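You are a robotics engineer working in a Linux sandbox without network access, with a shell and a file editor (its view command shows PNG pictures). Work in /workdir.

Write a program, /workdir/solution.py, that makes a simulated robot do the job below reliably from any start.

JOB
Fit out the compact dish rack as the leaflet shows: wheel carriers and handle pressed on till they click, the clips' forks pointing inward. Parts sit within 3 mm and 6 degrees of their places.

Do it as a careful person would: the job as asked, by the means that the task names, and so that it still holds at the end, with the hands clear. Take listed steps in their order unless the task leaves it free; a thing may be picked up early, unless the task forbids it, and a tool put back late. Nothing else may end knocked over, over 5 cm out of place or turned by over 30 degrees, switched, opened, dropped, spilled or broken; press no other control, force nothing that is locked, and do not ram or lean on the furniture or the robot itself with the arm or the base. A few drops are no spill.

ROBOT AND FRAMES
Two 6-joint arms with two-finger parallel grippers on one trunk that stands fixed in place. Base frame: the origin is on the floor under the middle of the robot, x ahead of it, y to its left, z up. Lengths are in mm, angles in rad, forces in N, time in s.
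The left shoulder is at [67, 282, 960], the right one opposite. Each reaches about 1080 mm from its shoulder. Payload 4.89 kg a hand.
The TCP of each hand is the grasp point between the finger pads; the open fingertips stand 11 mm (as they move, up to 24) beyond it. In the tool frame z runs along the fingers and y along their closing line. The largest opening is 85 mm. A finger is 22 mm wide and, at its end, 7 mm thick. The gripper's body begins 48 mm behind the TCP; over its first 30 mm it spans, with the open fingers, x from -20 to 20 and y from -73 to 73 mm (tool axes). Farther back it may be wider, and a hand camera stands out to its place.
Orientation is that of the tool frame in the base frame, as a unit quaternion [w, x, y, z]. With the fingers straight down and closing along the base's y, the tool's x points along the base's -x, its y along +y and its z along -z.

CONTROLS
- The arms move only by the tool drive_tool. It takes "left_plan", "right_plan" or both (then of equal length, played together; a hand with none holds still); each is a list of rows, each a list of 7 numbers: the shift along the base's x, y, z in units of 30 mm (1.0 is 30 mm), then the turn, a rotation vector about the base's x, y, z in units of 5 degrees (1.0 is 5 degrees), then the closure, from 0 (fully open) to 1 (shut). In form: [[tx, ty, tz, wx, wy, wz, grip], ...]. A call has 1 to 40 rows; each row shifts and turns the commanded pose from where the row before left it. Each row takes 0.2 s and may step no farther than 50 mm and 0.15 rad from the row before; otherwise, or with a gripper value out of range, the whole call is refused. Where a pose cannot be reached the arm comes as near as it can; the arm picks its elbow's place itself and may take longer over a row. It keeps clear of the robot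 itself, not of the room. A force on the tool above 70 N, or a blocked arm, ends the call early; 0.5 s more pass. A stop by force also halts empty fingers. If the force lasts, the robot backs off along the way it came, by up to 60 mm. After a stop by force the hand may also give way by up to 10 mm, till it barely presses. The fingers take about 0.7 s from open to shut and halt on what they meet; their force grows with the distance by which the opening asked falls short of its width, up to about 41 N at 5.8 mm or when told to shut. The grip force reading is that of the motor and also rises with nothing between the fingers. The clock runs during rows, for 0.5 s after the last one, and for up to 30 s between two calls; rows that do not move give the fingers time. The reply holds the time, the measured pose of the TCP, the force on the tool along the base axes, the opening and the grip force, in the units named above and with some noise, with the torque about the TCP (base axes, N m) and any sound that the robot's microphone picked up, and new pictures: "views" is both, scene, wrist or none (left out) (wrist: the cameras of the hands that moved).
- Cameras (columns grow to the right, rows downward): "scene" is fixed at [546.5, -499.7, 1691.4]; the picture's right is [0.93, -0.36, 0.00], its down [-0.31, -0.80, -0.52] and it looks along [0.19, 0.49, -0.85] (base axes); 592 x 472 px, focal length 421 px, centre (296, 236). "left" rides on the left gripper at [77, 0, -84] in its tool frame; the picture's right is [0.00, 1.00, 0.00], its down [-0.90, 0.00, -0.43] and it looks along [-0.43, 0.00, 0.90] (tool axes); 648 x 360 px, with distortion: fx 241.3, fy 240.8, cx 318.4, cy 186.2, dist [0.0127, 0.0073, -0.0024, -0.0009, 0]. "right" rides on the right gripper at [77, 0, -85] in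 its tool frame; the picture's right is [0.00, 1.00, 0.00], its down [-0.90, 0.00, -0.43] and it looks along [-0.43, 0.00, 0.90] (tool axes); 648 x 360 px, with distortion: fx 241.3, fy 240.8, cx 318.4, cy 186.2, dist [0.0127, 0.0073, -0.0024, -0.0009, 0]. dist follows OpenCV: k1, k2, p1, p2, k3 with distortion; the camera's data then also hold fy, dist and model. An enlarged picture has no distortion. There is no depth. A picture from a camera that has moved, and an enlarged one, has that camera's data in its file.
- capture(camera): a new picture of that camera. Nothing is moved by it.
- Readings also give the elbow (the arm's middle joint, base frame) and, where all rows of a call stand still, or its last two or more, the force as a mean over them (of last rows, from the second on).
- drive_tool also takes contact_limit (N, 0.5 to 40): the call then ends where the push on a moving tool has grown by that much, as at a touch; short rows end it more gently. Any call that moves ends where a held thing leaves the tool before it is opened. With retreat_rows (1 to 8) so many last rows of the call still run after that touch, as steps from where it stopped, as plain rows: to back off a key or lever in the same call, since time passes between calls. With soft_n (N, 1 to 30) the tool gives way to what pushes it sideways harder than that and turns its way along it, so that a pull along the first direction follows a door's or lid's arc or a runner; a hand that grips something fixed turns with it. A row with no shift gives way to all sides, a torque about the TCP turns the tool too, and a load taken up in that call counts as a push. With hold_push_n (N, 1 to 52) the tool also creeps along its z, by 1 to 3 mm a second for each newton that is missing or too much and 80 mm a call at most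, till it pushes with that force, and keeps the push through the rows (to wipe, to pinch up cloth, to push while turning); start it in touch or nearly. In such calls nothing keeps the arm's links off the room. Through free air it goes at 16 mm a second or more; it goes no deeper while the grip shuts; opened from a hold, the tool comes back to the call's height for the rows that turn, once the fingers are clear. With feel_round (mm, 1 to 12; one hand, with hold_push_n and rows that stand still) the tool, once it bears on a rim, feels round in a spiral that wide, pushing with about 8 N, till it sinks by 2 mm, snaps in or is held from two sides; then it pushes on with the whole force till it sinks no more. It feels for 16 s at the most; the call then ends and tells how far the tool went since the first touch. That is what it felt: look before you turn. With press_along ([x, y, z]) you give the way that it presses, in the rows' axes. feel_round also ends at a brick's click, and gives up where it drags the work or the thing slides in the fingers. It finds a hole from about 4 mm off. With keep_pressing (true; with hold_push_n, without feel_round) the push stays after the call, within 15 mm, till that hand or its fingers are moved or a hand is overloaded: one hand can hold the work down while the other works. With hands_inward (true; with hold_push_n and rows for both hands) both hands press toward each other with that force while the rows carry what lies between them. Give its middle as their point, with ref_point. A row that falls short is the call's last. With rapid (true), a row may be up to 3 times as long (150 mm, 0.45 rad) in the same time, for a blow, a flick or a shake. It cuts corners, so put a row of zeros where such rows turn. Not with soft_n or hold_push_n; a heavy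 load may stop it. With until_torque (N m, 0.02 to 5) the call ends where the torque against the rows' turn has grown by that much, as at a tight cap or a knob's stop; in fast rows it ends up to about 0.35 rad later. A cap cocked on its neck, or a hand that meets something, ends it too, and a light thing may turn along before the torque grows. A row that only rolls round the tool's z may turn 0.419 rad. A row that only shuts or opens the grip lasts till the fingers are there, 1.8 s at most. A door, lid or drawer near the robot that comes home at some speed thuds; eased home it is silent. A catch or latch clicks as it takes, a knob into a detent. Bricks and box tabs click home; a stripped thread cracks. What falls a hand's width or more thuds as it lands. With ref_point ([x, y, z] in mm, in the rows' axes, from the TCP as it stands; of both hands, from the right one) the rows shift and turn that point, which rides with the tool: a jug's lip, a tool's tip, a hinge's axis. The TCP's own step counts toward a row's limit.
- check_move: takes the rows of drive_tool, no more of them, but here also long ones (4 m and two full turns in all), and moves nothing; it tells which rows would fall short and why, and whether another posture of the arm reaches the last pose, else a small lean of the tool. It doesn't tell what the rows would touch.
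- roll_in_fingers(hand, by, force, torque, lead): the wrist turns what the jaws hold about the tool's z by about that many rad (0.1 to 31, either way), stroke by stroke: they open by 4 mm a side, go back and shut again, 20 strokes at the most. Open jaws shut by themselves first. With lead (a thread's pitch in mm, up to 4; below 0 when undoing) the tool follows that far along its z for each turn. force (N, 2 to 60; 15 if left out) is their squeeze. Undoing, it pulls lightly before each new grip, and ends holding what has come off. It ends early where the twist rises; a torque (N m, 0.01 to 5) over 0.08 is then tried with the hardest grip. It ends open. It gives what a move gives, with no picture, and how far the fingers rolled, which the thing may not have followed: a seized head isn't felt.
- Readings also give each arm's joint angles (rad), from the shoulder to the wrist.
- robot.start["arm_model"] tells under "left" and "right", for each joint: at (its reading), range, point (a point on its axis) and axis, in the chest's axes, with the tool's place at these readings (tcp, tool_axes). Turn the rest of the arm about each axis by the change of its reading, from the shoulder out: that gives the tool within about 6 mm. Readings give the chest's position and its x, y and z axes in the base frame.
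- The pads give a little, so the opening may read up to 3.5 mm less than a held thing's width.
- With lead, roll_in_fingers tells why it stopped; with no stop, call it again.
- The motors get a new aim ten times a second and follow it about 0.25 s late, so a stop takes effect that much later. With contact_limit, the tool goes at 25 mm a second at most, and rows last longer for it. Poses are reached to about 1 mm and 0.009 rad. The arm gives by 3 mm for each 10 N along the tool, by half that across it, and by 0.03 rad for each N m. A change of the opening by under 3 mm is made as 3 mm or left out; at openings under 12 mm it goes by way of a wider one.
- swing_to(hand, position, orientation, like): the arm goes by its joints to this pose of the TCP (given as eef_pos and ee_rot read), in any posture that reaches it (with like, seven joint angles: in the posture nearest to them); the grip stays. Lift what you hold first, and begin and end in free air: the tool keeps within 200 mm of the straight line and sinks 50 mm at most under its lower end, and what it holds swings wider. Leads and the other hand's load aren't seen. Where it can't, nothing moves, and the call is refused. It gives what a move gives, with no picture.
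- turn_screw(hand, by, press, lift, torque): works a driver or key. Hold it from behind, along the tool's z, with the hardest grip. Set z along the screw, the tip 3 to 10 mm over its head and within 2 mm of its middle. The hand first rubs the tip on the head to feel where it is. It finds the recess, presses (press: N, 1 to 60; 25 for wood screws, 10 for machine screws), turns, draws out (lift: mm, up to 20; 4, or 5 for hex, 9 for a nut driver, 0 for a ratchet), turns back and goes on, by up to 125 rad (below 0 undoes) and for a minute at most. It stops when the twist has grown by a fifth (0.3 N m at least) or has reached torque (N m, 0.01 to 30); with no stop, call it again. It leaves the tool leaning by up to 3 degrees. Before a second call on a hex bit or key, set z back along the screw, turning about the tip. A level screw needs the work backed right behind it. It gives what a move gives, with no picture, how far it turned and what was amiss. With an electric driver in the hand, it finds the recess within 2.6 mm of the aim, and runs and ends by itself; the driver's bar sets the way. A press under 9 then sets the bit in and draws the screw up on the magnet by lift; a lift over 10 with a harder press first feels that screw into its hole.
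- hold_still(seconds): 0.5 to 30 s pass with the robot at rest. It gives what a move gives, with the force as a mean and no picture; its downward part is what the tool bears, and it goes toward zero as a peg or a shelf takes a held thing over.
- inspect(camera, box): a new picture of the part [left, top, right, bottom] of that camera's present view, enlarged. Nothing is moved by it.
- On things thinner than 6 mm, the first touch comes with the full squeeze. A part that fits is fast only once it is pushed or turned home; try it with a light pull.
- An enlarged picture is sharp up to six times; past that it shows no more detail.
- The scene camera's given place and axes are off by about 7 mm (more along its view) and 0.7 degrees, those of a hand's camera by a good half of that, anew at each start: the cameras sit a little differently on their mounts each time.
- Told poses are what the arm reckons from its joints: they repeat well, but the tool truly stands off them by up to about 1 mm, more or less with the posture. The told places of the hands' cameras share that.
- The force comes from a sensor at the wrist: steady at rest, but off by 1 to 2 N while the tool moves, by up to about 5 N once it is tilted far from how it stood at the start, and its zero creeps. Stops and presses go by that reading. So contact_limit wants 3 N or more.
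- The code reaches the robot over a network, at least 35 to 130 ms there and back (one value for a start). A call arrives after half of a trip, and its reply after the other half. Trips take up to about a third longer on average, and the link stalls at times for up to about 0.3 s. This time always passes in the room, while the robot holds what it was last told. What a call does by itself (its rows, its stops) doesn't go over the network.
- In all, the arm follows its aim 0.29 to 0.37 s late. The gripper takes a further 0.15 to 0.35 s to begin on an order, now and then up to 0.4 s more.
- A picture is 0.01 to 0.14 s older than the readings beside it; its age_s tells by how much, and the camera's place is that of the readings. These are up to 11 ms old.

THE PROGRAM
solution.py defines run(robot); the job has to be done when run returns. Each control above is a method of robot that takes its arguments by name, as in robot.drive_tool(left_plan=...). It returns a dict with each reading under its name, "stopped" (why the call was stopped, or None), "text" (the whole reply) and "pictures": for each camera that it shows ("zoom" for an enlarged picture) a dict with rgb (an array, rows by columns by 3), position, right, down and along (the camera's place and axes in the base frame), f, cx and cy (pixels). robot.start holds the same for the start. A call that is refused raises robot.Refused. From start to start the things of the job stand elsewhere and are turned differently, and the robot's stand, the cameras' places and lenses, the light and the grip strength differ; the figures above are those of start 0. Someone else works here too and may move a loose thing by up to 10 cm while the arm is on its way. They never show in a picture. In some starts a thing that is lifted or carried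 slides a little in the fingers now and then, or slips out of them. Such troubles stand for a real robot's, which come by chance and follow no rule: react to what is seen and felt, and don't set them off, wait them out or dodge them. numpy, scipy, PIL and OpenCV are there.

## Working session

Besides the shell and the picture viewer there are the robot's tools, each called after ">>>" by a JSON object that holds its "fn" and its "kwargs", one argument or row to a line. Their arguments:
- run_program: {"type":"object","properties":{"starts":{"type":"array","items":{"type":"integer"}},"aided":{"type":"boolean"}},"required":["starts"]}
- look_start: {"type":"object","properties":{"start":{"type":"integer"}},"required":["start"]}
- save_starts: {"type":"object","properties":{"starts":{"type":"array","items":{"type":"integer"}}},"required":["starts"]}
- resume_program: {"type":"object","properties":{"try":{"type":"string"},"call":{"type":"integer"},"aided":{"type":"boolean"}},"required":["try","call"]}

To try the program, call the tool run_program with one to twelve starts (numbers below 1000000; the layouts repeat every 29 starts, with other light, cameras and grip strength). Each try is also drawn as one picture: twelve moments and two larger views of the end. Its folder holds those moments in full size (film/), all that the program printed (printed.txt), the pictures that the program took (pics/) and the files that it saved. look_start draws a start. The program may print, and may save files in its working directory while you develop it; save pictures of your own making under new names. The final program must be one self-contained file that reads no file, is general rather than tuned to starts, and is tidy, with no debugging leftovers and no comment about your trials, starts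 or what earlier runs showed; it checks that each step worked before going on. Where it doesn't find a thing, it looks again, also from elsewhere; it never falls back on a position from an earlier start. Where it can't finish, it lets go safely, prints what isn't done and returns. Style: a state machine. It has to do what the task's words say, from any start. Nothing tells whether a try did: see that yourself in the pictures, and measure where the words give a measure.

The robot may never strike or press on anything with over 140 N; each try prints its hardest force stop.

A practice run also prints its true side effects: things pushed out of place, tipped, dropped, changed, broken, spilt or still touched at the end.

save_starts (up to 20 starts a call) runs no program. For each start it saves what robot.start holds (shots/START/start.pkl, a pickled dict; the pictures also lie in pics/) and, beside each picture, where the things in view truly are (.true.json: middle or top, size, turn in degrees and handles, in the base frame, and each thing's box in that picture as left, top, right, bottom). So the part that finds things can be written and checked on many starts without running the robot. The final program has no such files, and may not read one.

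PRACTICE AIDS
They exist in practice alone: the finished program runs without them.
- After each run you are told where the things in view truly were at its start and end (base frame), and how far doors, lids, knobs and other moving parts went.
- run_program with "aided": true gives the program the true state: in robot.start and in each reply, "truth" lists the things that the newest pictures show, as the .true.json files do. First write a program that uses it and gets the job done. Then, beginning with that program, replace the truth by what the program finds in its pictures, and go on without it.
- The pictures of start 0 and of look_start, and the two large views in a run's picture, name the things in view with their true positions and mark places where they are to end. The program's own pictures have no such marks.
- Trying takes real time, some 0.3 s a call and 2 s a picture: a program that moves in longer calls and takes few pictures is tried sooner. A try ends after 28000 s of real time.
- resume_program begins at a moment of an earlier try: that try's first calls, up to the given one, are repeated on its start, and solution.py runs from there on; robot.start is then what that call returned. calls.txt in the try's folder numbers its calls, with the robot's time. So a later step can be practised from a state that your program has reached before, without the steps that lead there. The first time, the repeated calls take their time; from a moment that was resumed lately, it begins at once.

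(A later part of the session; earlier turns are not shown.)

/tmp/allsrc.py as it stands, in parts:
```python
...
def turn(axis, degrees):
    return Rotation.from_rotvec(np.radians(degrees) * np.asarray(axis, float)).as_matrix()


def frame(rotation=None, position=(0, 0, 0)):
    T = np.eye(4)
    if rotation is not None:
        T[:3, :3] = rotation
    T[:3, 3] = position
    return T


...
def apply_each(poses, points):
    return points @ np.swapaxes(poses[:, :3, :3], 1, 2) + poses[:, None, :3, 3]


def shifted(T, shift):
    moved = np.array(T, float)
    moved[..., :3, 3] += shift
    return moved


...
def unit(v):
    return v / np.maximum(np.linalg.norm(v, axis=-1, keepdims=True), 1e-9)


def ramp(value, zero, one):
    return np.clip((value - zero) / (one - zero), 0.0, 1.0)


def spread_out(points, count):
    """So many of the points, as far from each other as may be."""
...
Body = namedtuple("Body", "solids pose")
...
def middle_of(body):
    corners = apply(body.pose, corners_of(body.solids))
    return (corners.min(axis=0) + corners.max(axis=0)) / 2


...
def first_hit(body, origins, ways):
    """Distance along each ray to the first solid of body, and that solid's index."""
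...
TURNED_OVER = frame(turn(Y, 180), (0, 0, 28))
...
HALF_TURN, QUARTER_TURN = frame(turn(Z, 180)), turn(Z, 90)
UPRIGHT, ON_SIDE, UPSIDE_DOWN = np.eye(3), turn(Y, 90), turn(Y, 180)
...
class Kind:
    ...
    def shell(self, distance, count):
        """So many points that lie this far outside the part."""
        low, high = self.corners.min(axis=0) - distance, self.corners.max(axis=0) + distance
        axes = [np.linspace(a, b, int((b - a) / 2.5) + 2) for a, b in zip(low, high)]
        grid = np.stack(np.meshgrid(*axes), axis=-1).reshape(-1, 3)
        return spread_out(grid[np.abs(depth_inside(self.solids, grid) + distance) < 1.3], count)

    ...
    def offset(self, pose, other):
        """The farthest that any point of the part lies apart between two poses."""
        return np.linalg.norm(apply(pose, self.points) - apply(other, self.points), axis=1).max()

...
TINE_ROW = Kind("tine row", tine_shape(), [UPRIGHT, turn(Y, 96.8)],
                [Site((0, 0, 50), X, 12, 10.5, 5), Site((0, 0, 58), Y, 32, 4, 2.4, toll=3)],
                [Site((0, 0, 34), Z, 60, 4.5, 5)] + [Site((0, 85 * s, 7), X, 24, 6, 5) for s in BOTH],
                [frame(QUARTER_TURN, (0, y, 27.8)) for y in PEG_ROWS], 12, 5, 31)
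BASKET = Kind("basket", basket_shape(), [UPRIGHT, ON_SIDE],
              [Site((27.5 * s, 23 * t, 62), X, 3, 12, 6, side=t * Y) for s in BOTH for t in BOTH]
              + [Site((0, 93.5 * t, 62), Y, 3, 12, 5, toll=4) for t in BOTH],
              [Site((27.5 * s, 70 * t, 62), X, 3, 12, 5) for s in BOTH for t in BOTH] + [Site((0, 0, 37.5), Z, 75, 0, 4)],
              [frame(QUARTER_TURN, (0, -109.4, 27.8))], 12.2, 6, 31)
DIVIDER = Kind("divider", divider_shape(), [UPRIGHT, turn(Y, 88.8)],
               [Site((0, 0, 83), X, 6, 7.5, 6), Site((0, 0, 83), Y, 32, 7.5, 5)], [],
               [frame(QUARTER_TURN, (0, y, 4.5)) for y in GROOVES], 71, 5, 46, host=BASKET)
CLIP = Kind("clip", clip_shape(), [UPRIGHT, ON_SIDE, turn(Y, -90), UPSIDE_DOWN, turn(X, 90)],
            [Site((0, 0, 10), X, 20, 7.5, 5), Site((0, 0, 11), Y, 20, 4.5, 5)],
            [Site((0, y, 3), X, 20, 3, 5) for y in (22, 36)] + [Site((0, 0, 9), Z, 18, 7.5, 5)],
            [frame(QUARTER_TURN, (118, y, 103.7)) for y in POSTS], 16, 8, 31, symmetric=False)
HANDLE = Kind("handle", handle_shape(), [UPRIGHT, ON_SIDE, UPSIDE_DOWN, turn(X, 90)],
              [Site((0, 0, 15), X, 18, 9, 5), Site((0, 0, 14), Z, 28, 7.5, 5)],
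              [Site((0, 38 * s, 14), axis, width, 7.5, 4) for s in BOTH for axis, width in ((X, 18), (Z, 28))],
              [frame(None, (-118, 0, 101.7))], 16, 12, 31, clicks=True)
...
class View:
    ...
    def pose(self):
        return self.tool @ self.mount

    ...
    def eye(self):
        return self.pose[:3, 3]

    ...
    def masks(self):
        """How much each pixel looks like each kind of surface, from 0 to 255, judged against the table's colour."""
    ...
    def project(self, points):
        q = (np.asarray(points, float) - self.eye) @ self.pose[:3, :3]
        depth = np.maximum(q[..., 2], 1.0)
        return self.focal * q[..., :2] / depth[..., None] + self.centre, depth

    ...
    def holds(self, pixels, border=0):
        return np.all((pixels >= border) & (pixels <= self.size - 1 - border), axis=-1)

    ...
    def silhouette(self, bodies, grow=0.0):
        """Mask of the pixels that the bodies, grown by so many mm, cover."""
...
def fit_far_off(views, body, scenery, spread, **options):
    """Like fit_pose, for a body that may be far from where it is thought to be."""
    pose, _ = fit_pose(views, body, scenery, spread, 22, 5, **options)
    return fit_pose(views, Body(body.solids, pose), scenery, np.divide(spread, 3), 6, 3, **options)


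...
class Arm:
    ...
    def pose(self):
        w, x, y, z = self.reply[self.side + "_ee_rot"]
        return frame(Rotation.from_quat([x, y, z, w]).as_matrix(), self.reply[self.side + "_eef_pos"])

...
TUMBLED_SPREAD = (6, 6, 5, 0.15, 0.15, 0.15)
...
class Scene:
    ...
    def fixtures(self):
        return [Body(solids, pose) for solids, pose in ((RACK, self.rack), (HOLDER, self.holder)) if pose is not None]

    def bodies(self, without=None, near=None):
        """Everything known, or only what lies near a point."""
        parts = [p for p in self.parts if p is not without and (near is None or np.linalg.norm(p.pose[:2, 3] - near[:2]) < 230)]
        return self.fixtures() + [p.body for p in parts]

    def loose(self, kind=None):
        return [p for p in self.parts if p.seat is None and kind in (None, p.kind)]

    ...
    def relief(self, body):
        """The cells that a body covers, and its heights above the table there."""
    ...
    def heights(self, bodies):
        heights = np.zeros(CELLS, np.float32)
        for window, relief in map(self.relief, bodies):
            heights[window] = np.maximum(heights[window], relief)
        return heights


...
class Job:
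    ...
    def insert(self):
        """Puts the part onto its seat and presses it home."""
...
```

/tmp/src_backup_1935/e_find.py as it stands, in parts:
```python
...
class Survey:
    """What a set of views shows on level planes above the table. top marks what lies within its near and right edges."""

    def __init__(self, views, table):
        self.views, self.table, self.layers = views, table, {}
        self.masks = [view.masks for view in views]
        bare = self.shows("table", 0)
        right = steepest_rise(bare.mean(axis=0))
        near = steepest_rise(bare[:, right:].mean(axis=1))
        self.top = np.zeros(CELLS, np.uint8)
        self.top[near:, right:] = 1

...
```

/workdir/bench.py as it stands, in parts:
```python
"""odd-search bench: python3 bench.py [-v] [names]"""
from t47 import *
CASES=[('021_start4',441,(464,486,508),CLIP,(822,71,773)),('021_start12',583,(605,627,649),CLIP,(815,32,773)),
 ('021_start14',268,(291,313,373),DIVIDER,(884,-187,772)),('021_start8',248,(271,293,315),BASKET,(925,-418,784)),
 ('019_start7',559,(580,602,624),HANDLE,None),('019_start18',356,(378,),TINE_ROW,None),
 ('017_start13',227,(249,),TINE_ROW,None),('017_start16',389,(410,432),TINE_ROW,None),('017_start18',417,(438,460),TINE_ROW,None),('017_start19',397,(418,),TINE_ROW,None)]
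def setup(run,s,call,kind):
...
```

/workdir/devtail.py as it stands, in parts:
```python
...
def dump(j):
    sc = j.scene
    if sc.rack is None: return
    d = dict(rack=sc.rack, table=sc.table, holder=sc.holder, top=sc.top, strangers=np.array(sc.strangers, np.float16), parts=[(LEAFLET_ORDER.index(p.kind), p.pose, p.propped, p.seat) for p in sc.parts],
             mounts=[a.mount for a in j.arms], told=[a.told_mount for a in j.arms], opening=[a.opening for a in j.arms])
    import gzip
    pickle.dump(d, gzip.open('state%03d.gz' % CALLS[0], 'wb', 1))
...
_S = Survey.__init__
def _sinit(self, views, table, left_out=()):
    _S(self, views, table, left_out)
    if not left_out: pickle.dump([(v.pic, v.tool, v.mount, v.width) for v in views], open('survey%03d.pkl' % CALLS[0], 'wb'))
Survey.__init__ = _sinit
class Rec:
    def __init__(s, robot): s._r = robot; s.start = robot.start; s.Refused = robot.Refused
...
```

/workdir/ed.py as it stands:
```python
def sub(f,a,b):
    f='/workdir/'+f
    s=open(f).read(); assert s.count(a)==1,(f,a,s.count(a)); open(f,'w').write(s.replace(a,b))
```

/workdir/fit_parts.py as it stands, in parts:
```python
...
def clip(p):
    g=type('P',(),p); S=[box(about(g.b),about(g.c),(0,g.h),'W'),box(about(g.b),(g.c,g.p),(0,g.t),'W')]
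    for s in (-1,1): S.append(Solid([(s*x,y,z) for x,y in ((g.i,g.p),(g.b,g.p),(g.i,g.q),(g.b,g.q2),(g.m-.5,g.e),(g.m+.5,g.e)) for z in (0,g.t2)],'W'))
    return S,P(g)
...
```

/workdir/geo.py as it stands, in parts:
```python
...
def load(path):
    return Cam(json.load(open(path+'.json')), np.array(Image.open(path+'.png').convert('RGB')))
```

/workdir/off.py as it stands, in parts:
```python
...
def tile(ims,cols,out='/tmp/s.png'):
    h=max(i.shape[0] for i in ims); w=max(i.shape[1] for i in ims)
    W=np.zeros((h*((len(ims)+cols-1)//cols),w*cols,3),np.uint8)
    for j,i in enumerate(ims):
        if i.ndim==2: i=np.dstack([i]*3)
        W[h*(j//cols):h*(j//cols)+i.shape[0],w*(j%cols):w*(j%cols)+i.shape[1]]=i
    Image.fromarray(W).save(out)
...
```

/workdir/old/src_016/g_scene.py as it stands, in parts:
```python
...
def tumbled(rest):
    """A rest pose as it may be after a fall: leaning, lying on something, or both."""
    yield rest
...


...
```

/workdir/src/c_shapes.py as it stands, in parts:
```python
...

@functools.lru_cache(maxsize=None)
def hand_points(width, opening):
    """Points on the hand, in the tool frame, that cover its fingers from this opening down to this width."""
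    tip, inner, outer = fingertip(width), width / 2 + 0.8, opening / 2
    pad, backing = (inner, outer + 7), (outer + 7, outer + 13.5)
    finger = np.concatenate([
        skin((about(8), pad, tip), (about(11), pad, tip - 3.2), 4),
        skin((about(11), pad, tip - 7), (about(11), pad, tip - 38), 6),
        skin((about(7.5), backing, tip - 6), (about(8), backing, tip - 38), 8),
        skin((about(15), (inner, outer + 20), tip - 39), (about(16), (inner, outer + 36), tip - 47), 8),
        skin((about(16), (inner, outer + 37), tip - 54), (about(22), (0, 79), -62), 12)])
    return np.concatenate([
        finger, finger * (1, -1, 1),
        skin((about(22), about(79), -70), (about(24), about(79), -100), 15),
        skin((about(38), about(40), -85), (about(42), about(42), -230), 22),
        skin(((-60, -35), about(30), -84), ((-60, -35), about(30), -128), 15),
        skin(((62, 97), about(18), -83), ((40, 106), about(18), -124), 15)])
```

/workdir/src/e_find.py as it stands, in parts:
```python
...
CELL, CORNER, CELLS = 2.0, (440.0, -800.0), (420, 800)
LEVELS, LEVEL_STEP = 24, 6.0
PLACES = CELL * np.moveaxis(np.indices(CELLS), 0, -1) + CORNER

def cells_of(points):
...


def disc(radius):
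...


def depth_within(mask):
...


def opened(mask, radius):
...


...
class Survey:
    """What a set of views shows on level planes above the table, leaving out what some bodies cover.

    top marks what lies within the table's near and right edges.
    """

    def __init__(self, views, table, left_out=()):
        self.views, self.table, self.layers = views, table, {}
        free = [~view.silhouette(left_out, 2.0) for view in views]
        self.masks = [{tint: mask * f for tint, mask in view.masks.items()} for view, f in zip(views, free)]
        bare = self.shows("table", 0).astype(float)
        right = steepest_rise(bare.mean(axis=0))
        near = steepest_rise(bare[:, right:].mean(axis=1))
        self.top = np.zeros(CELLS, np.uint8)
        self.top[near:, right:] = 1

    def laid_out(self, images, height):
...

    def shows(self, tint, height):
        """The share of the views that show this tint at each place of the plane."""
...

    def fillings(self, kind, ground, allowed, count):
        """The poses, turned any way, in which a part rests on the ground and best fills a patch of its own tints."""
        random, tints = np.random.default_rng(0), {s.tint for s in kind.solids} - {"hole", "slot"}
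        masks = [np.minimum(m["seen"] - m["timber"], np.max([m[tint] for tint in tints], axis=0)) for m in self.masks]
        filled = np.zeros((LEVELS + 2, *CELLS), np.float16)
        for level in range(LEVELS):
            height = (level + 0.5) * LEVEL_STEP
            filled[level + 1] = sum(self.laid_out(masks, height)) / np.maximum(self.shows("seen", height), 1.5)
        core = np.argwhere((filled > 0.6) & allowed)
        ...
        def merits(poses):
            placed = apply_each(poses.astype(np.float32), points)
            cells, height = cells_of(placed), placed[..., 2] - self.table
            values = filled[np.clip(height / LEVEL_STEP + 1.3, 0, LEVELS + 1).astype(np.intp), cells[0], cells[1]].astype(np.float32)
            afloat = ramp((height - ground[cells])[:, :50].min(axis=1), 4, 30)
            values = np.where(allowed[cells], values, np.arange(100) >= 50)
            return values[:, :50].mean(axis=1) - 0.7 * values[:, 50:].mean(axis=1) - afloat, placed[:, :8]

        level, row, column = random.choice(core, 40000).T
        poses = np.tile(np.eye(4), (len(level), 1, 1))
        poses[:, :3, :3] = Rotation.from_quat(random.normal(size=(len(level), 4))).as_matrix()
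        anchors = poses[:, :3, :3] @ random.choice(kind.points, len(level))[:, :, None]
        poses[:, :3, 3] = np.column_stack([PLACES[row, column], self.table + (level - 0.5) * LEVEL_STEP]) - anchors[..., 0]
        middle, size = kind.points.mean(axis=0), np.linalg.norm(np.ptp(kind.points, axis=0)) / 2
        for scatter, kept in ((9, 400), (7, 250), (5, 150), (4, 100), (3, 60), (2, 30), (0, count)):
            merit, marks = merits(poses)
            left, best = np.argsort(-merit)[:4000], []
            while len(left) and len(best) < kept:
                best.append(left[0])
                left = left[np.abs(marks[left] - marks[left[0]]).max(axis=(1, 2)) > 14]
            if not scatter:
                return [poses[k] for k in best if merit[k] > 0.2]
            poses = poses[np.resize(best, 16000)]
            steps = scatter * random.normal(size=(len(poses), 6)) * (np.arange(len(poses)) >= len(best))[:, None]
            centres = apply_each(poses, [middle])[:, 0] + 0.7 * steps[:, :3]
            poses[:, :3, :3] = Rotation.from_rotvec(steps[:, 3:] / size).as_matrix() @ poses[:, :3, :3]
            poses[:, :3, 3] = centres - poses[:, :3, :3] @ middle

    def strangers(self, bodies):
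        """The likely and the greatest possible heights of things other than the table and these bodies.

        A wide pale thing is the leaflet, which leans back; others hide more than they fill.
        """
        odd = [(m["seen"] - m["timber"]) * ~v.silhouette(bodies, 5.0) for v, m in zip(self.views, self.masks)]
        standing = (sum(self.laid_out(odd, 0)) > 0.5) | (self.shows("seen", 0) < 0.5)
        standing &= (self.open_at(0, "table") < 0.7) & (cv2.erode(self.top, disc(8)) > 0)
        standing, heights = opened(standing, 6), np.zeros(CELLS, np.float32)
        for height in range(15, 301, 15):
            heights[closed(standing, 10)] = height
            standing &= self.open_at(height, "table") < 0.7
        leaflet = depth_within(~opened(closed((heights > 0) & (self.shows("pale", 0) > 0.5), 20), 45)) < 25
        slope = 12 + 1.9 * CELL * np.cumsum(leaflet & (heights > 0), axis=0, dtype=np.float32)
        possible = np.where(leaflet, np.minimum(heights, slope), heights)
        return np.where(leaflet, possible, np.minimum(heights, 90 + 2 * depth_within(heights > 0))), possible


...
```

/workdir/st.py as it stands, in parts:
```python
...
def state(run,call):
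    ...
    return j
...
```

View /tmp/s.png

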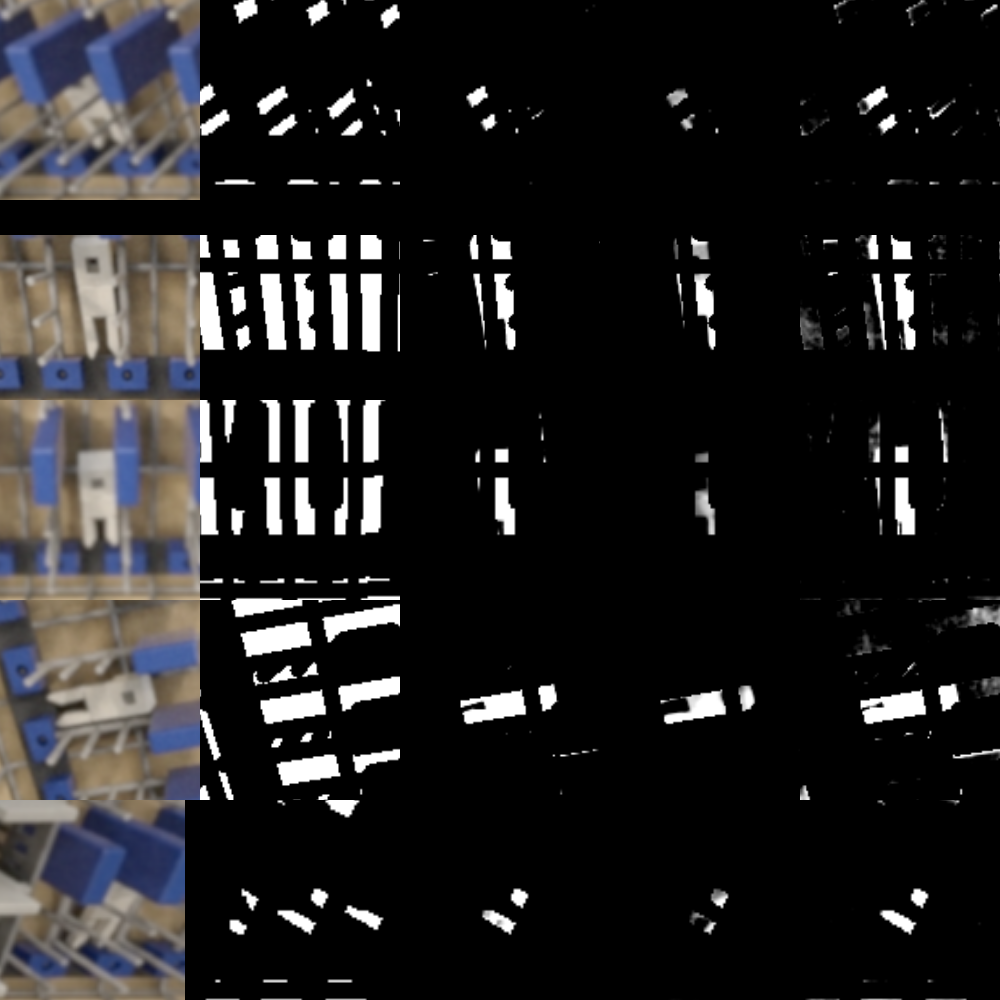

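```bash
cd /workdir && kill -- -$(cat /tmp/bash_jobs.1000/de05c6001327/pid) 2>/dev/null; mkdir -p old/src_021 && cp src/*.py old/src_021/ && python3 - <<'E'
import re
s=open('src/e_find.py').read()
a=s.index('    def fillings('); b=s.index('    def strangers(')
s=s[:a]+'''    def unexplained(self, bodies, floor):
        """For the cells of each level above the floor: how much the views speak for something there besides these bodies."""
        rest = [Body([s for s in b.solids if s.tint != "wood"], b.pose) for b in bodies]
        votes = [(m["seen"] - m["timber"]) * (1 - 0.7 * v.silhouette(rest, 1.0)).astype(np.float32) - 1.5 * m["timber"].astype(np.float32)
                 for v, m in zip(self.views, self.masks)]
        volume = np.full((LEVELS + 2, *CELLS), -1, np.float16)
        for level in range(LEVELS):
            height = (level + 0.5) * LEVEL_STEP
            share = sum(self.laid_out(votes, height)) / np.maximum(self.shows("seen", height), 1.5)
            volume[level + 1] = np.where(height + LEVEL_STEP / 2 > floor, share, -1)
        return volume

    def fillings(self, kind, volume, ground, allowed, count):
        """The poses, turned any way, in which a part rests on the ground and best fills the volume."""
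        random, core = np.random.default_rng(0), np.argwhere((volume > 0.55) & allowed)
        if not len(core):
            return []
        points = np.concatenate([kind.points[:50], kind.shell(8, 50)]).astype(np.float32)

        def merits(poses):
            placed = apply_each(poses.astype(np.float32), points)
            cells, height = cells_of(placed), placed[..., 2] - self.table
            values = volume[np.clip(height / LEVEL_STEP + 1.3, 0, LEVELS + 1).astype(np.intp), cells[0], cells[1]].astype(np.float32)
            afloat = ramp((height - ground[cells])[:, :50].min(axis=1), 4, 30)
            values = np.where(allowed[cells], values, np.arange(100) >= 50)
            return values[:, :50].mean(axis=1) - 0.7 * np.maximum(values[:, 50:], 0).mean(axis=1) - afloat, placed[:, :8]

'''+s[s.index('        level, row, column = random.choice(core'):]
s=s.replace('''    """What a set of views shows on level planes above the table, leaving out what some bodies cover.
''','''    """What a set of views shows on level planes above the table.
''').replace('''    def __init__(self, views, table, left_out=()):
        self.views, self.table, self.layers = views, table, {}
        free = [~view.silhouette(left_out, 2.0) for view in views]
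        self.masks = [{tint: mask * f for tint, mask in view.masks.items()} for view, f in zip(views, free)]
''','''    def __init__(self, views, table):
        self.views, self.table, self.layers = views, table, {}
        self.masks = [view.masks for view in views]
''').replace("if merit[k] > 0.2]","if merit[k] > 0]")
open('src/e_find.py','w').write(s)
d=open('devtail.py').read()
d=d.replace('''def _sinit(self, views, table, left_out=()):
    _S(self, views, table, left_out)
    if not left_out: pickle''','''def _sinit(self, views, table):
    _S(self, views, table)
    pickle''')
open('devtail.py','w').write(d)
b=open('bench.py').read()
b=re.sub(r",\n \('017_start13'.*\]\n","]\n",b)
open('bench.py','w').write(b)
E
cat > t49.py <<'E'
from bench import *
TR={}
try: TR=pickle.load(open('bench_truth.pkl','rb'))
except: pass
if not TR:
    def fit_from(run,s,call,kind,P):
        sc,V=setup(run,s,call,kind)
        for _ in range(2): P,fit=fit_far_off(V,Body(kind.solids,P),sc.bodies(),TUMBLED_SPREAD)
        print(run,middle_of(Body(kind.solids,P)),fit.support); TR[run]=P
    at=lambda kind,R,mid: shifted(frame(R),np.array(mid)-middle_of(Body(kind.solids,frame(R))))
    fit_from('021_start4',441,464,CLIP,at(CLIP,turn(Z,-90)@UPSIDE_DOWN,(822,72,772)))
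    fit_from('021_start12',583,605,CLIP,at(CLIP,turn(X,-15)@turn(Z,90),(816,31,773)))
    fit_from('021_start14',268,313,DIVIDER,at(DIVIDER,turn(Z,-78)@turn(Y,72),(884,-187,772)))
    fit_from('021_start8',248,337,BASKET,state('021_start8',337).scene.loose(BASKET)[0].pose)
    fit_from('019_start7',559,646,HANDLE,state('019_start7',646).scene.loose(HANDLE)[0].pose)
    fit_from('019_start18',356,378,TINE_ROW,at(TINE_ROW,turn(Z,90),(775,27,800)))
    pickle.dump(TR,open('bench_truth.pkl','wb'))
def err(kind,P,T): return min(kind.offset(P@tw,T) for tw in kind.twins+([TURNED_OVER,TURNED_OVER@HALF_TURN] if kind is HANDLE else []))
if __name__=='__main__':
  for run,s,calls,kind,truth in CASES:
    for call in calls:
        sc,V=setup(run,s,call,kind); t=time.time(); S=Survey(V,sc.table); known=sc.bodies()
        floor=sc.heights([Body([x for x in b.solids if x.tint=='wood'],b.pose) for b in sc.fixtures()]) if 0 else np.zeros(CELLS,np.float32)
        for b in sc.fixtures():
            w,r=sc.relief(Body(b.solids[:1],b.pose)); floor[w]=np.maximum(floor[w],r); sc.reliefs.clear()
        vol=S.unexplained(known,floor); ground=cv2.dilate(sc.heights(known),disc(4))
        away=np.linalg.norm(PLACES-sc.lost[0].pose[:2,3],axis=-1)
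        F=S.fillings(kind,vol,ground,(away<130)&(S.top>0),12)
        print(run,call,kind.name,'%.0fs'%(time.time()-t),'err',[int(err(kind,P,TR[run])) for P in F],'mid',[int(np.linalg.norm(middle_of(Body(kind.solids,P))-middle_of(Body(kind.solids,TR[run])))) for P in F[:6]],flush=True)
E
time OMP_NUM_THREADS=1 python3 t49.py
```

```text
021_start4 [821.65  70.3  774.28] 0.9186613896610495
021_start12 [814.36  31.12 774.71] 0.7003783341467514
021_start14 [ 883.54 -187.08  772.14] 0.9946808510638298
021_start8 [ 922.09 -416.93  785.2 ] 0.9277463124109467
019_start7 [676.35  50.   789.11] 0.9656814432947033
019_start18 [775.7   27.26 800.2 ] 0.7868730123736821
021_start4 464 clip 3s err [225, 229, 201, 204, 221, 223, 224, 212, 227, 226, 228, 227] mid [181, 184, 166, 167, 174, 184]
021_start4 486 clip 3s err [223, 200, 224, 198, 226, 203, 198, 226, 225, 208, 227, 224] mid [182, 167, 179, 167, 170, 168]
021_start4 508 clip 4s err [231, 209, 227, 216, 218, 206, 203, 230, 225, 228, 197, 201] mid [183, 171, 186, 173, 172, 169]
021_start12 605 clip 4s err [71, 20, 46, 72, 24, 72, 52, 22, 32, 75, 28, 46] mid [21, 6, 12, 22, 5, 17]
021_start12 627 clip 4s err [42, 88, 40, 75, 59, 25, 59, 23, 26, 73, 89, 72] mid [10, 27, 8, 24, 17, 4]
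021_start12 649 clip 3s err [55, 69, 70, 62, 20, 39, 50, 66, 57, 74, 73, 64] mid [22, 24, 20, 16, 4, 12]
021_start14 291 divider 3s err [86, 104, 109, 83, 91, 81, 101, 110, 90, 106, 79, 101] mid [37, 31, 31, 31, 27, 29]
021_start14 313 divider 3s err [90, 85, 88, 101, 87, 64, 88, 75, 96, 101, 97, 78] mid [26, 26, 23, 27, 28, 22]
021_start14 373 divider 3s err [86, 103, 96, 108, 83, 87, 108, 100, 103, 98, 86, 95] mid [31, 28, 29, 33, 34, 31]
021_start8 271 basket 3s err [61, 63, 70, 106, 61, 102, 61, 109, 63, 62, 86, 106] mid [11, 14, 11, 14, 11, 10]
021_start8 293 basket 3s err [71, 96, 62, 90, 108, 101, 89, 88, 68, 63, 83, 104] mid [13, 13, 11, 10, 15, 22]
021_start8 315 basket 3s err [104, 63, 96, 109, 95, 57, 99, 71, 132, 45, 70, 65] mid [17, 12, 10, 9, 7, 13]
019_start7 580 handle 3s err [28, 31, 21, 36, 30, 34, 23, 23, 25, 21, 17, 27] mid [19, 14, 14, 7, 27, 16]
019_start7 602 handle 3s err [25, 30, 22, 30, 97, 21, 34, 29, 25, 42, 32, 111] mid [20, 26, 19, 27, 34, 12]
019_start7 624 handle 3s err [26, 34, 27, 28, 25, 22, 29, 22, 53, 29, 36, 17] mid [13, 15, 12, 13, 19, 4]
019_start18 378 tine row 3s err [6, 6, 15, 12, 9, 21, 20, 11, 19, 25, 27, 25] mid [4, 5, 5, 2, 4, 10]
real	1m44.979s
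user	1m49.871s
sys	0m7.028s
```

```bash
cd /workdir && python3 - <<'E'
s=open('src/e_find.py').read()
a=s.index('    def unexplained('); b=s.index('    def strangers(')
s=s[:a]+'''    def tumbled(self, kind, bodies, floor, ground, allowed, count):
        """The poses, turned any way, in which a part's contour best runs round something that these bodies don't explain.

        Its middle is within the allowed places, and it has to lie above the floor and to touch the ground.
        """
        random, middle, size = np.random.default_rng(0), kind.points.mean(axis=0), np.linalg.norm(np.ptp(kind.points, axis=0)) / 2
        others = [Body([s for s in b.solids if s.tint != "wood"], b.pose) for b in bodies]
        votes = [(m["seen"] - m["timber"]) * (1 - 0.7 * v.silhouette(others, 1.0)).astype(np.float32) - m["timber"]
                 for v, m in zip(self.views, self.masks)]
        core = [np.insert(PLACES[allowed & (sum(self.laid_out(votes, h)) > 0.5 * np.maximum(self.shows("seen", h), 1.5))], 2, h, axis=1)
                for h in range(3, 150, 6)]
        core = np.concatenate(core) + self.table * Z
        ways, points, normals = contours(kind)

        def merits(poses, blur):
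            placed, centres = apply_each(poses, kind.points[:24]), apply_each(poses, [middle])[:, 0]
            pairs = np.concatenate([points - 0.6 * blur * normals, points + blur * normals], axis=1)
            total, seen = np.zeros((2, len(poses)))
            for view, vote in zip(self.views, votes):
                rows = np.flatnonzero(view.holds(view.project(centres)[0]))
                if len(rows):
                    sights = np.einsum("nij,ni->nj", poses[rows, :3, :3], centres[rows] - view.eye)
                    pixels = view.project(apply_each(poses[rows], pairs[np.abs(sights @ ways.T).argmax(axis=1)]))[0]
                    values = cv2.remap(cv2.GaussianBlur(vote / 255, (0, 0), blur / 2), pixels.astype(np.float32), None, cv2.INTER_LINEAR)
                    inside, outside = np.split(values, 2, axis=1)
                    total[rows] += (inside - outside).mean(axis=1)
                    seen[rows] += 1
            cells, height = cells_of(placed), placed[..., 2] - self.table
            afloat, sunk = ramp((height - ground[cells]).min(axis=1), 6, 40), ramp((floor[cells] - height).max(axis=1), 3, 30)
            return (total / np.maximum(seen, 2) - afloat - sunk) * allowed[cells_of(centres)], placed[:, :8]

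        if not len(core):
            return []
        poses = np.tile(np.eye(4), (30000, 1, 1))
        poses[:, :3, :3] = Rotation.from_quat(random.normal(size=(len(poses), 4))).as_matrix()
        anchors = poses[:, :3, :3] @ random.choice(kind.points, len(poses))[:, :, None]
        poses[:, :3, 3] = random.choice(core, len(poses)) - anchors[..., 0]
        for scatter, kept in ((9, 600), (7, 400), (5, 250), (4, 150), (3, 80), (2, 40), (1.2, 20), (0, count)):
            merit, marks = merits(poses, 2 + scatter / 3)
            left, best = np.argsort(-merit)[:5000], []
            while len(left) and len(best) < kept:
                best.append(left[0])
                left = left[np.abs(marks[left] - marks[left[0]]).max(axis=(1, 2)) > 12]
            if not scatter:
                self.dbg = merit[best], merits  #DEV
                return [poses[k] for k in best if merit[k] > 0.1]
            poses = poses[np.resize(best, 14000)]
            steps = scatter * random.normal(size=(len(poses), 6)) * (np.arange(len(poses)) >= len(best))[:, None]
            centres = apply_each(poses, [middle])[:, 0] + 0.7 * steps[:, :3]
            poses[:, :3, :3] = Rotation.from_rotvec(steps[:, 3:] / size).as_matrix() @ poses[:, :3, :3]
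            poses[:, :3, 3] = centres - poses[:, :3, :3] @ middle

'''+s[b:]
s+='''

@functools.lru_cache(maxsize=None)
def contours(kind):
    """Lines of sight, and for each of them points on a part's contour with their outward normals."""
    ways = spread_out(unit(np.random.default_rng(0).normal(size=(4000, 3))), 400)
    ways, middle, found = ways[ways[:, 2] > 0], kind.points.mean(axis=0), []
    steps = np.linspace(-1.1, 1.1, 90) * np.linalg.norm(kind.corners - middle, axis=1).max()
    for way in ways:
        axes = np.array([unit(np.cross(way, X)), unit(np.cross(way, np.cross(way, X)))])
        grid = middle - 300 * way + np.stack(np.meshgrid(steps, steps, indexing="ij"), axis=-1) @ axes
        distance = first_hit(Body(kind.solids, np.eye(4)), grid.reshape(-1, 3), way)[0].reshape(grid.shape[:2])
        covered = np.isfinite(distance)
        rim = covered & ~ndimage.binary_erosion(covered)
        outward = -unit(np.stack(np.gradient(ndimage.gaussian_filter(1.0 * covered, 1)), axis=-1)[rim]) @ axes
        points = grid[rim] + distance[rim][:, None] * way + 0.4 * (steps[1] - steps[0]) * outward
        found.append(np.resize(spread_out(np.hstack([points, outward]), 28), (28, 6)))
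    return ways, *np.split(np.array(found), 2, axis=2)
'''
s=s.replace("LEVELS, LEVEL_STEP = 24, 6.0\n","")
open('src/e_find.py','w').write(s)
t=open('t49.py').read()
t=t[:t.index("        vol=S.unexplained")]+'''        ground=cv2.dilate(sc.heights(known),disc(4))
        away=np.linalg.norm(PLACES-sc.lost[0].pose[:2,3],axis=-1)
        unfurnished = (depth_within(~opened(sc.strangers[1] > 0, 45)) > 12) & (S.top > 0)
        F=S.tumbled(kind,known,floor,ground,(away<int(sys.argv[1]))&unfurnished,8)
        print(run,call,kind.name,'%.0fs'%(time.time()-t),'err',[int(err(kind,P,TR[run])) for P in F],'merit',S.dbg[0][:4],'true',S.dbg[1](TR[run][None],2)[0],flush=True)
'''
open('t49.py','w').write(t)
E
time OMP_NUM_THREADS=1 python3 t49.py 130
```

```text
021_start4 464 clip 9s err [7, 34, 42, 206, 199, 228, 199, 7] merit [0.57 0.51 0.5  0.49] true [0.54]
021_start4 486 clip 8s err [210, 204, 205, 206, 229, 198, 199, 229] merit [0.48 0.46 0.46 0.44] true [0.34]
021_start4 508 clip 8s err [153, 146, 3, 38, 205, 139, 31, 9] merit [0.57 0.54 0.51 0.48] true [0.49]
021_start12 605 clip 7s err [32, 33, 15, 6, 69, 17, 44, 25] merit [0.46 0.43 0.41 0.41] true [0.34]
021_start12 627 clip 7s err [97, 108, 83, 99, 86, 91, 91, 90] merit [0.38 0.36 0.35 0.35] true [0.2]
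021_start12 649 clip 5s err [113, 117, 89, 115, 114, 94, 82, 100] merit [0.49 0.45 0.45 0.43] true [0.27]
021_start14 291 divider 7s err [2, 4, 15, 16, 110, 11, 109, 22] merit [0.68 0.67 0.61 0.57] true [0.66]
021_start14 313 divider 5s err [3, 4, 11, 11, 112, 16, 112, 15] merit [0.75 0.74 0.64 0.63] true [0.74]
021_start14 373 divider 6s err [5, 5, 8, 17, 8, 17, 11, 14] merit [0.87 0.86 0.74 0.72] true [0.77]
021_start8 271 basket 4s err [96, 216, 217, 218, 212, 145, 224, 150] merit [0.66 0.6  0.59 0.59] true [0.56]
021_start8 293 basket 5s err [4, 3, 97, 183, 77, 107, 93, 200] merit [0.69 0.68 0.62 0.59] true [0.66]
021_start8 315 basket 5s err [97, 98, 97, 102, 187, 82, 104, 178] merit [0.8  0.7  0.67 0.59] true [0.64]
019_start7 580 handle 5s err [86, 96, 65, 76, 69, 84, 77, 71] merit [0.52 0.5  0.48 0.48] true [0.18]
019_start7 602 handle 5s err [158, 145, 172, 150, 176, 173, 167, 149] merit [0.55 0.54 0.52 0.51] true [0.17]
019_start7 624 handle 6s err [99, 75, 55, 89, 82, 98, 61, 92] merit [0.53 0.5  0.5  0.48] true [0.31]
019_start18 378 tine row 9s err [3, 2, 11, 16, 17, 17, 12, 17] merit [0.58 0.55 0.41 0.39] true [0.55]
real	2m6.008s
user	2m12.802s
sys	0m9.409s
```

```bash
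cd /workdir && python3 - <<'E'
from ed import sub
sub('src/e_find.py','''        votes = [(m["seen"] - m["timber"]) * (1 - 0.7 * v.silhouette(others, 1.0)).astype(np.float32) - m["timber"]
                 for v, m in zip(self.views, self.masks)]
''','''        tints = {s.tint for s in kind.solids} - {"hole", "slot", "steel", "wire"}
        own = [np.sqrt(np.max([m[tint] for tint in tints], axis=0) * np.float32(255)) for m in self.masks]
        votes = [o * (1 - np.float32(EXPL) * v.silhouette(others, 1.0)) - np.float32(TIMB) * m["timber"] for o, v, m in zip(own, self.views, self.masks)]
''')
t=open('t49.py').read()
t=t.replace("if __name__=='__main__':\n","if __name__=='__main__':\n  import st; st.EXPL,st.TIMB=map(float,sys.argv[2:4])\n")
open('t49.py','w').write(t)
E
(OMP_NUM_THREADS=1 python3 t49.py 130 0.5 0.3 > /tmp/a.txt 2>&1 &  OMP_NUM_THREADS=1 python3 t49.py 130 0.25 0.0 > /tmp/b.txt 2>&1; wait); cat /tmp/a.txt /tmp/b.txt
```

```text
021_start4 464 clip 10s err [34, 2, 200, 203, 46, 202, 199, 24] merit [0.36 0.35 0.33 0.32] true [0.36]
021_start4 486 clip 8s err [166, 169, 198, 159, 186, 201, 201, 168] merit [0.35 0.33 0.3  0.3 ] true [0.19]
021_start4 508 clip 9s err [4, 37, 31, 27, 54, 16, 33, 203] merit [0.39 0.36 0.35 0.34] true [0.37]
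021_start12 605 clip 9s err [30, 61, 70, 9, 68, 46, 56, 30] merit [0.3  0.27 0.27 0.25] true [0.21]
021_start12 627 clip 8s err [67, 76, 83, 79, 76, 64, 79, 75] merit [0.19 0.18 0.17 0.17] true [0.12]
021_start12 649 clip 9s err [70, 82, 79, 93, 74, 93, 81, 73] merit [0.3  0.3  0.3  0.29] true [0.19]
021_start14 291 divider 10s err [8, 5, 7, 109, 17, 15, 109, 11] merit [0.37 0.37 0.31 0.31] true [0.35]
021_start14 313 divider 8s err [2, 2, 14, 13, 15, 16, 110, 112] merit [0.41 0.4  0.35 0.34] true [0.39]
021_start14 373 divider 9s err [4, 2, 14, 12, 11, 11, 108, 14] merit [0.4  0.4  0.33 0.32] true [0.35]
021_start8 271 basket 8s err [5, 8, 96, 13, 191, 97, 112, 168] merit [0.45 0.4  0.39 0.39] true [0.39]
021_start8 293 basket 6s err [2, 201, 165, 203, 107, 201, 136, 202] merit [0.46 0.4  0.4  0.37] true [0.46]
021_start8 315 basket 6s err [97, 3, 4, 98, 16, 79, 101, 64] merit [0.54 0.48 0.47 0.46] true [0.45]
019_start7 580 handle 8s err [59, 31, 43, 49, 30, 67, 21, 33] merit [0.22 0.21 0.21 0.21] true [0.12]
019_start7 602 handle 8s err [173, 124, 165, 124, 142, 154, 169, 164] merit [0.22 0.22 0.22 0.22] true [0.13]
019_start7 624 handle 8s err [41, 38, 34, 11, 39, 62, 23, 51] merit [0.24 0.23 0.23 0.22] true [0.17]
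019_start18 378 tine row 11s err [1, 14, 15, 201, 185, 191, 17, 13] merit [0.19 0.17 0.15 0.15] true [0.19]
021_start4 464 clip 10s err [166, 163, 6, 172, 172, 163, 169, 35] merit [0.36 0.33 0.32 0.32] true [0.31]
021_start4 486 clip 8s err [166, 167, 172, 164, 157, 177, 162, 172] merit [0.41 0.38 0.36 0.32] true [0.16]
021_start4 508 clip 9s err [168, 38, 32, 165, 27, 70, 175, 170] merit [0.37 0.35 0.35 0.34] true [0.34]
021_start12 605 clip 9s err [64, 30, 67, 52, 63, 60, 68, 65] merit [0.26 0.25 0.25 0.25] true [0.18]
021_start12 627 clip 8s err [156, 132, 160, 147, 155, 139, 147, 156] merit [0.23 0.22 0.21 0.21] true [0.11]
021_start12 649 clip 9s err [74, 83, 78, 82, 78, 91, 91, 77] merit [0.29 0.28 0.28 0.28] true [0.18]
021_start14 291 divider 9s err [8, 8, 109, 108, 8, 11, 20, 17] merit [0.28 0.28 0.23 0.23] true [0.26]
021_start14 313 divider 8s err [2, 1, 13, 15, 14, 13, 152, 132] merit [0.3  0.3  0.26 0.25] true [0.28]
021_start14 373 divider 9s err [4, 5, 11, 9, 13, 107, 108, 17] merit [0.28 0.27 0.25 0.25] true [0.24]
021_start8 271 basket 7s err [210, 205, 96, 179, 200, 206, 71, 199] merit [0.33 0.32 0.32 0.31] true [0.31]
021_start8 293 basket 6s err [3, 201, 110, 216, 110, 203, 135, 124] merit [0.37 0.32 0.28 0.27] true [0.36]
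021_start8 315 basket 6s err [59, 96, 79, 77, 79, 188, 198, 194] merit [0.35 0.35 0.34 0.33] true [0.36]
019_start7 580 handle 9s err [64, 36, 37, 40, 45, 101, 42, 38] merit [0.27 0.27 0.27 0.26] true [0.11]
019_start7 602 handle 8s err [129, 11, 43, 49, 47, 24, 43, 48] merit [0.23 0.22 0.22 0.21] true [0.13]
019_start7 624 handle 9s err [49, 42, 39, 38, 93, 40, 119, 43] merit [0.27 0.27 0.26 0.26] true [0.14]
019_start18 378 tine row 10s err [189, 192, 193, 206, 224, 206, 210, 208] merit [0.18 0.18 0.16 0.16] true [0.13]
```

```bash
cd /workdir && ls && wc -l src/*.py && cat build.sh
```

```text
ba.py
bench.py
bench_truth.pkl
build.sh
d_left.npy
d_right.npy
dev.py
devtail.py
e1.py
e2.py
e3.py
e4.py
ed.py
fit_parts.py
fit_rack.py
fit_rack2.py
fit_rack3.py
geo.py
inject.py
lint.py
metro.py
mkinject.py
mont.py
off.py
old
ortho.py
ortho2.py
part_basket.pkl
part_cl.pkl
part_clip.pkl
part_cu.pkl
part_divs.pkl
part_handle.pkl
part_tine.pkl
pics
rack0.pkl
rack1.pkl
rack2.pkl
runs
sheet.py
shots
solution.py
src
st.py
start0
stats.py
t1.py
t10.py
t11.py
t12.py
t13.py
t14.py
t15.py
t16.py
t17.py
t18.py
t19.py
t2.py
t20.py
t21.py
t22.py
t23.py
t24.py
t25.py
t26.py
t27.py
t28.py
t29.py
t3.py
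t30.py
t31.py
t32.py
t33.py
t34.py
t35.py
t36.py
t37.py
t38.py
t4.py
t40.py
t41.py
t42.py
t43.py
t44.py
t45.py
t46.py
t47.py
t48.py
t49.py
t5.py
t6.py
t7.py
t8.py
t9.py
truth.py
   146 src/a_geometry.py
   145 src/c_shapes.py
   127 src/c_u_kinds.py
   306 src/d_view.py
   204 src/e_find.py
   143 src/f_arm.py
   282 src/g_scene.py
   194 src/h_plan.py
   406 src/i_job.py
  1953 total
#!/bin/bash
cd /workdir; cat src/*.py "$@" > solution.py
```

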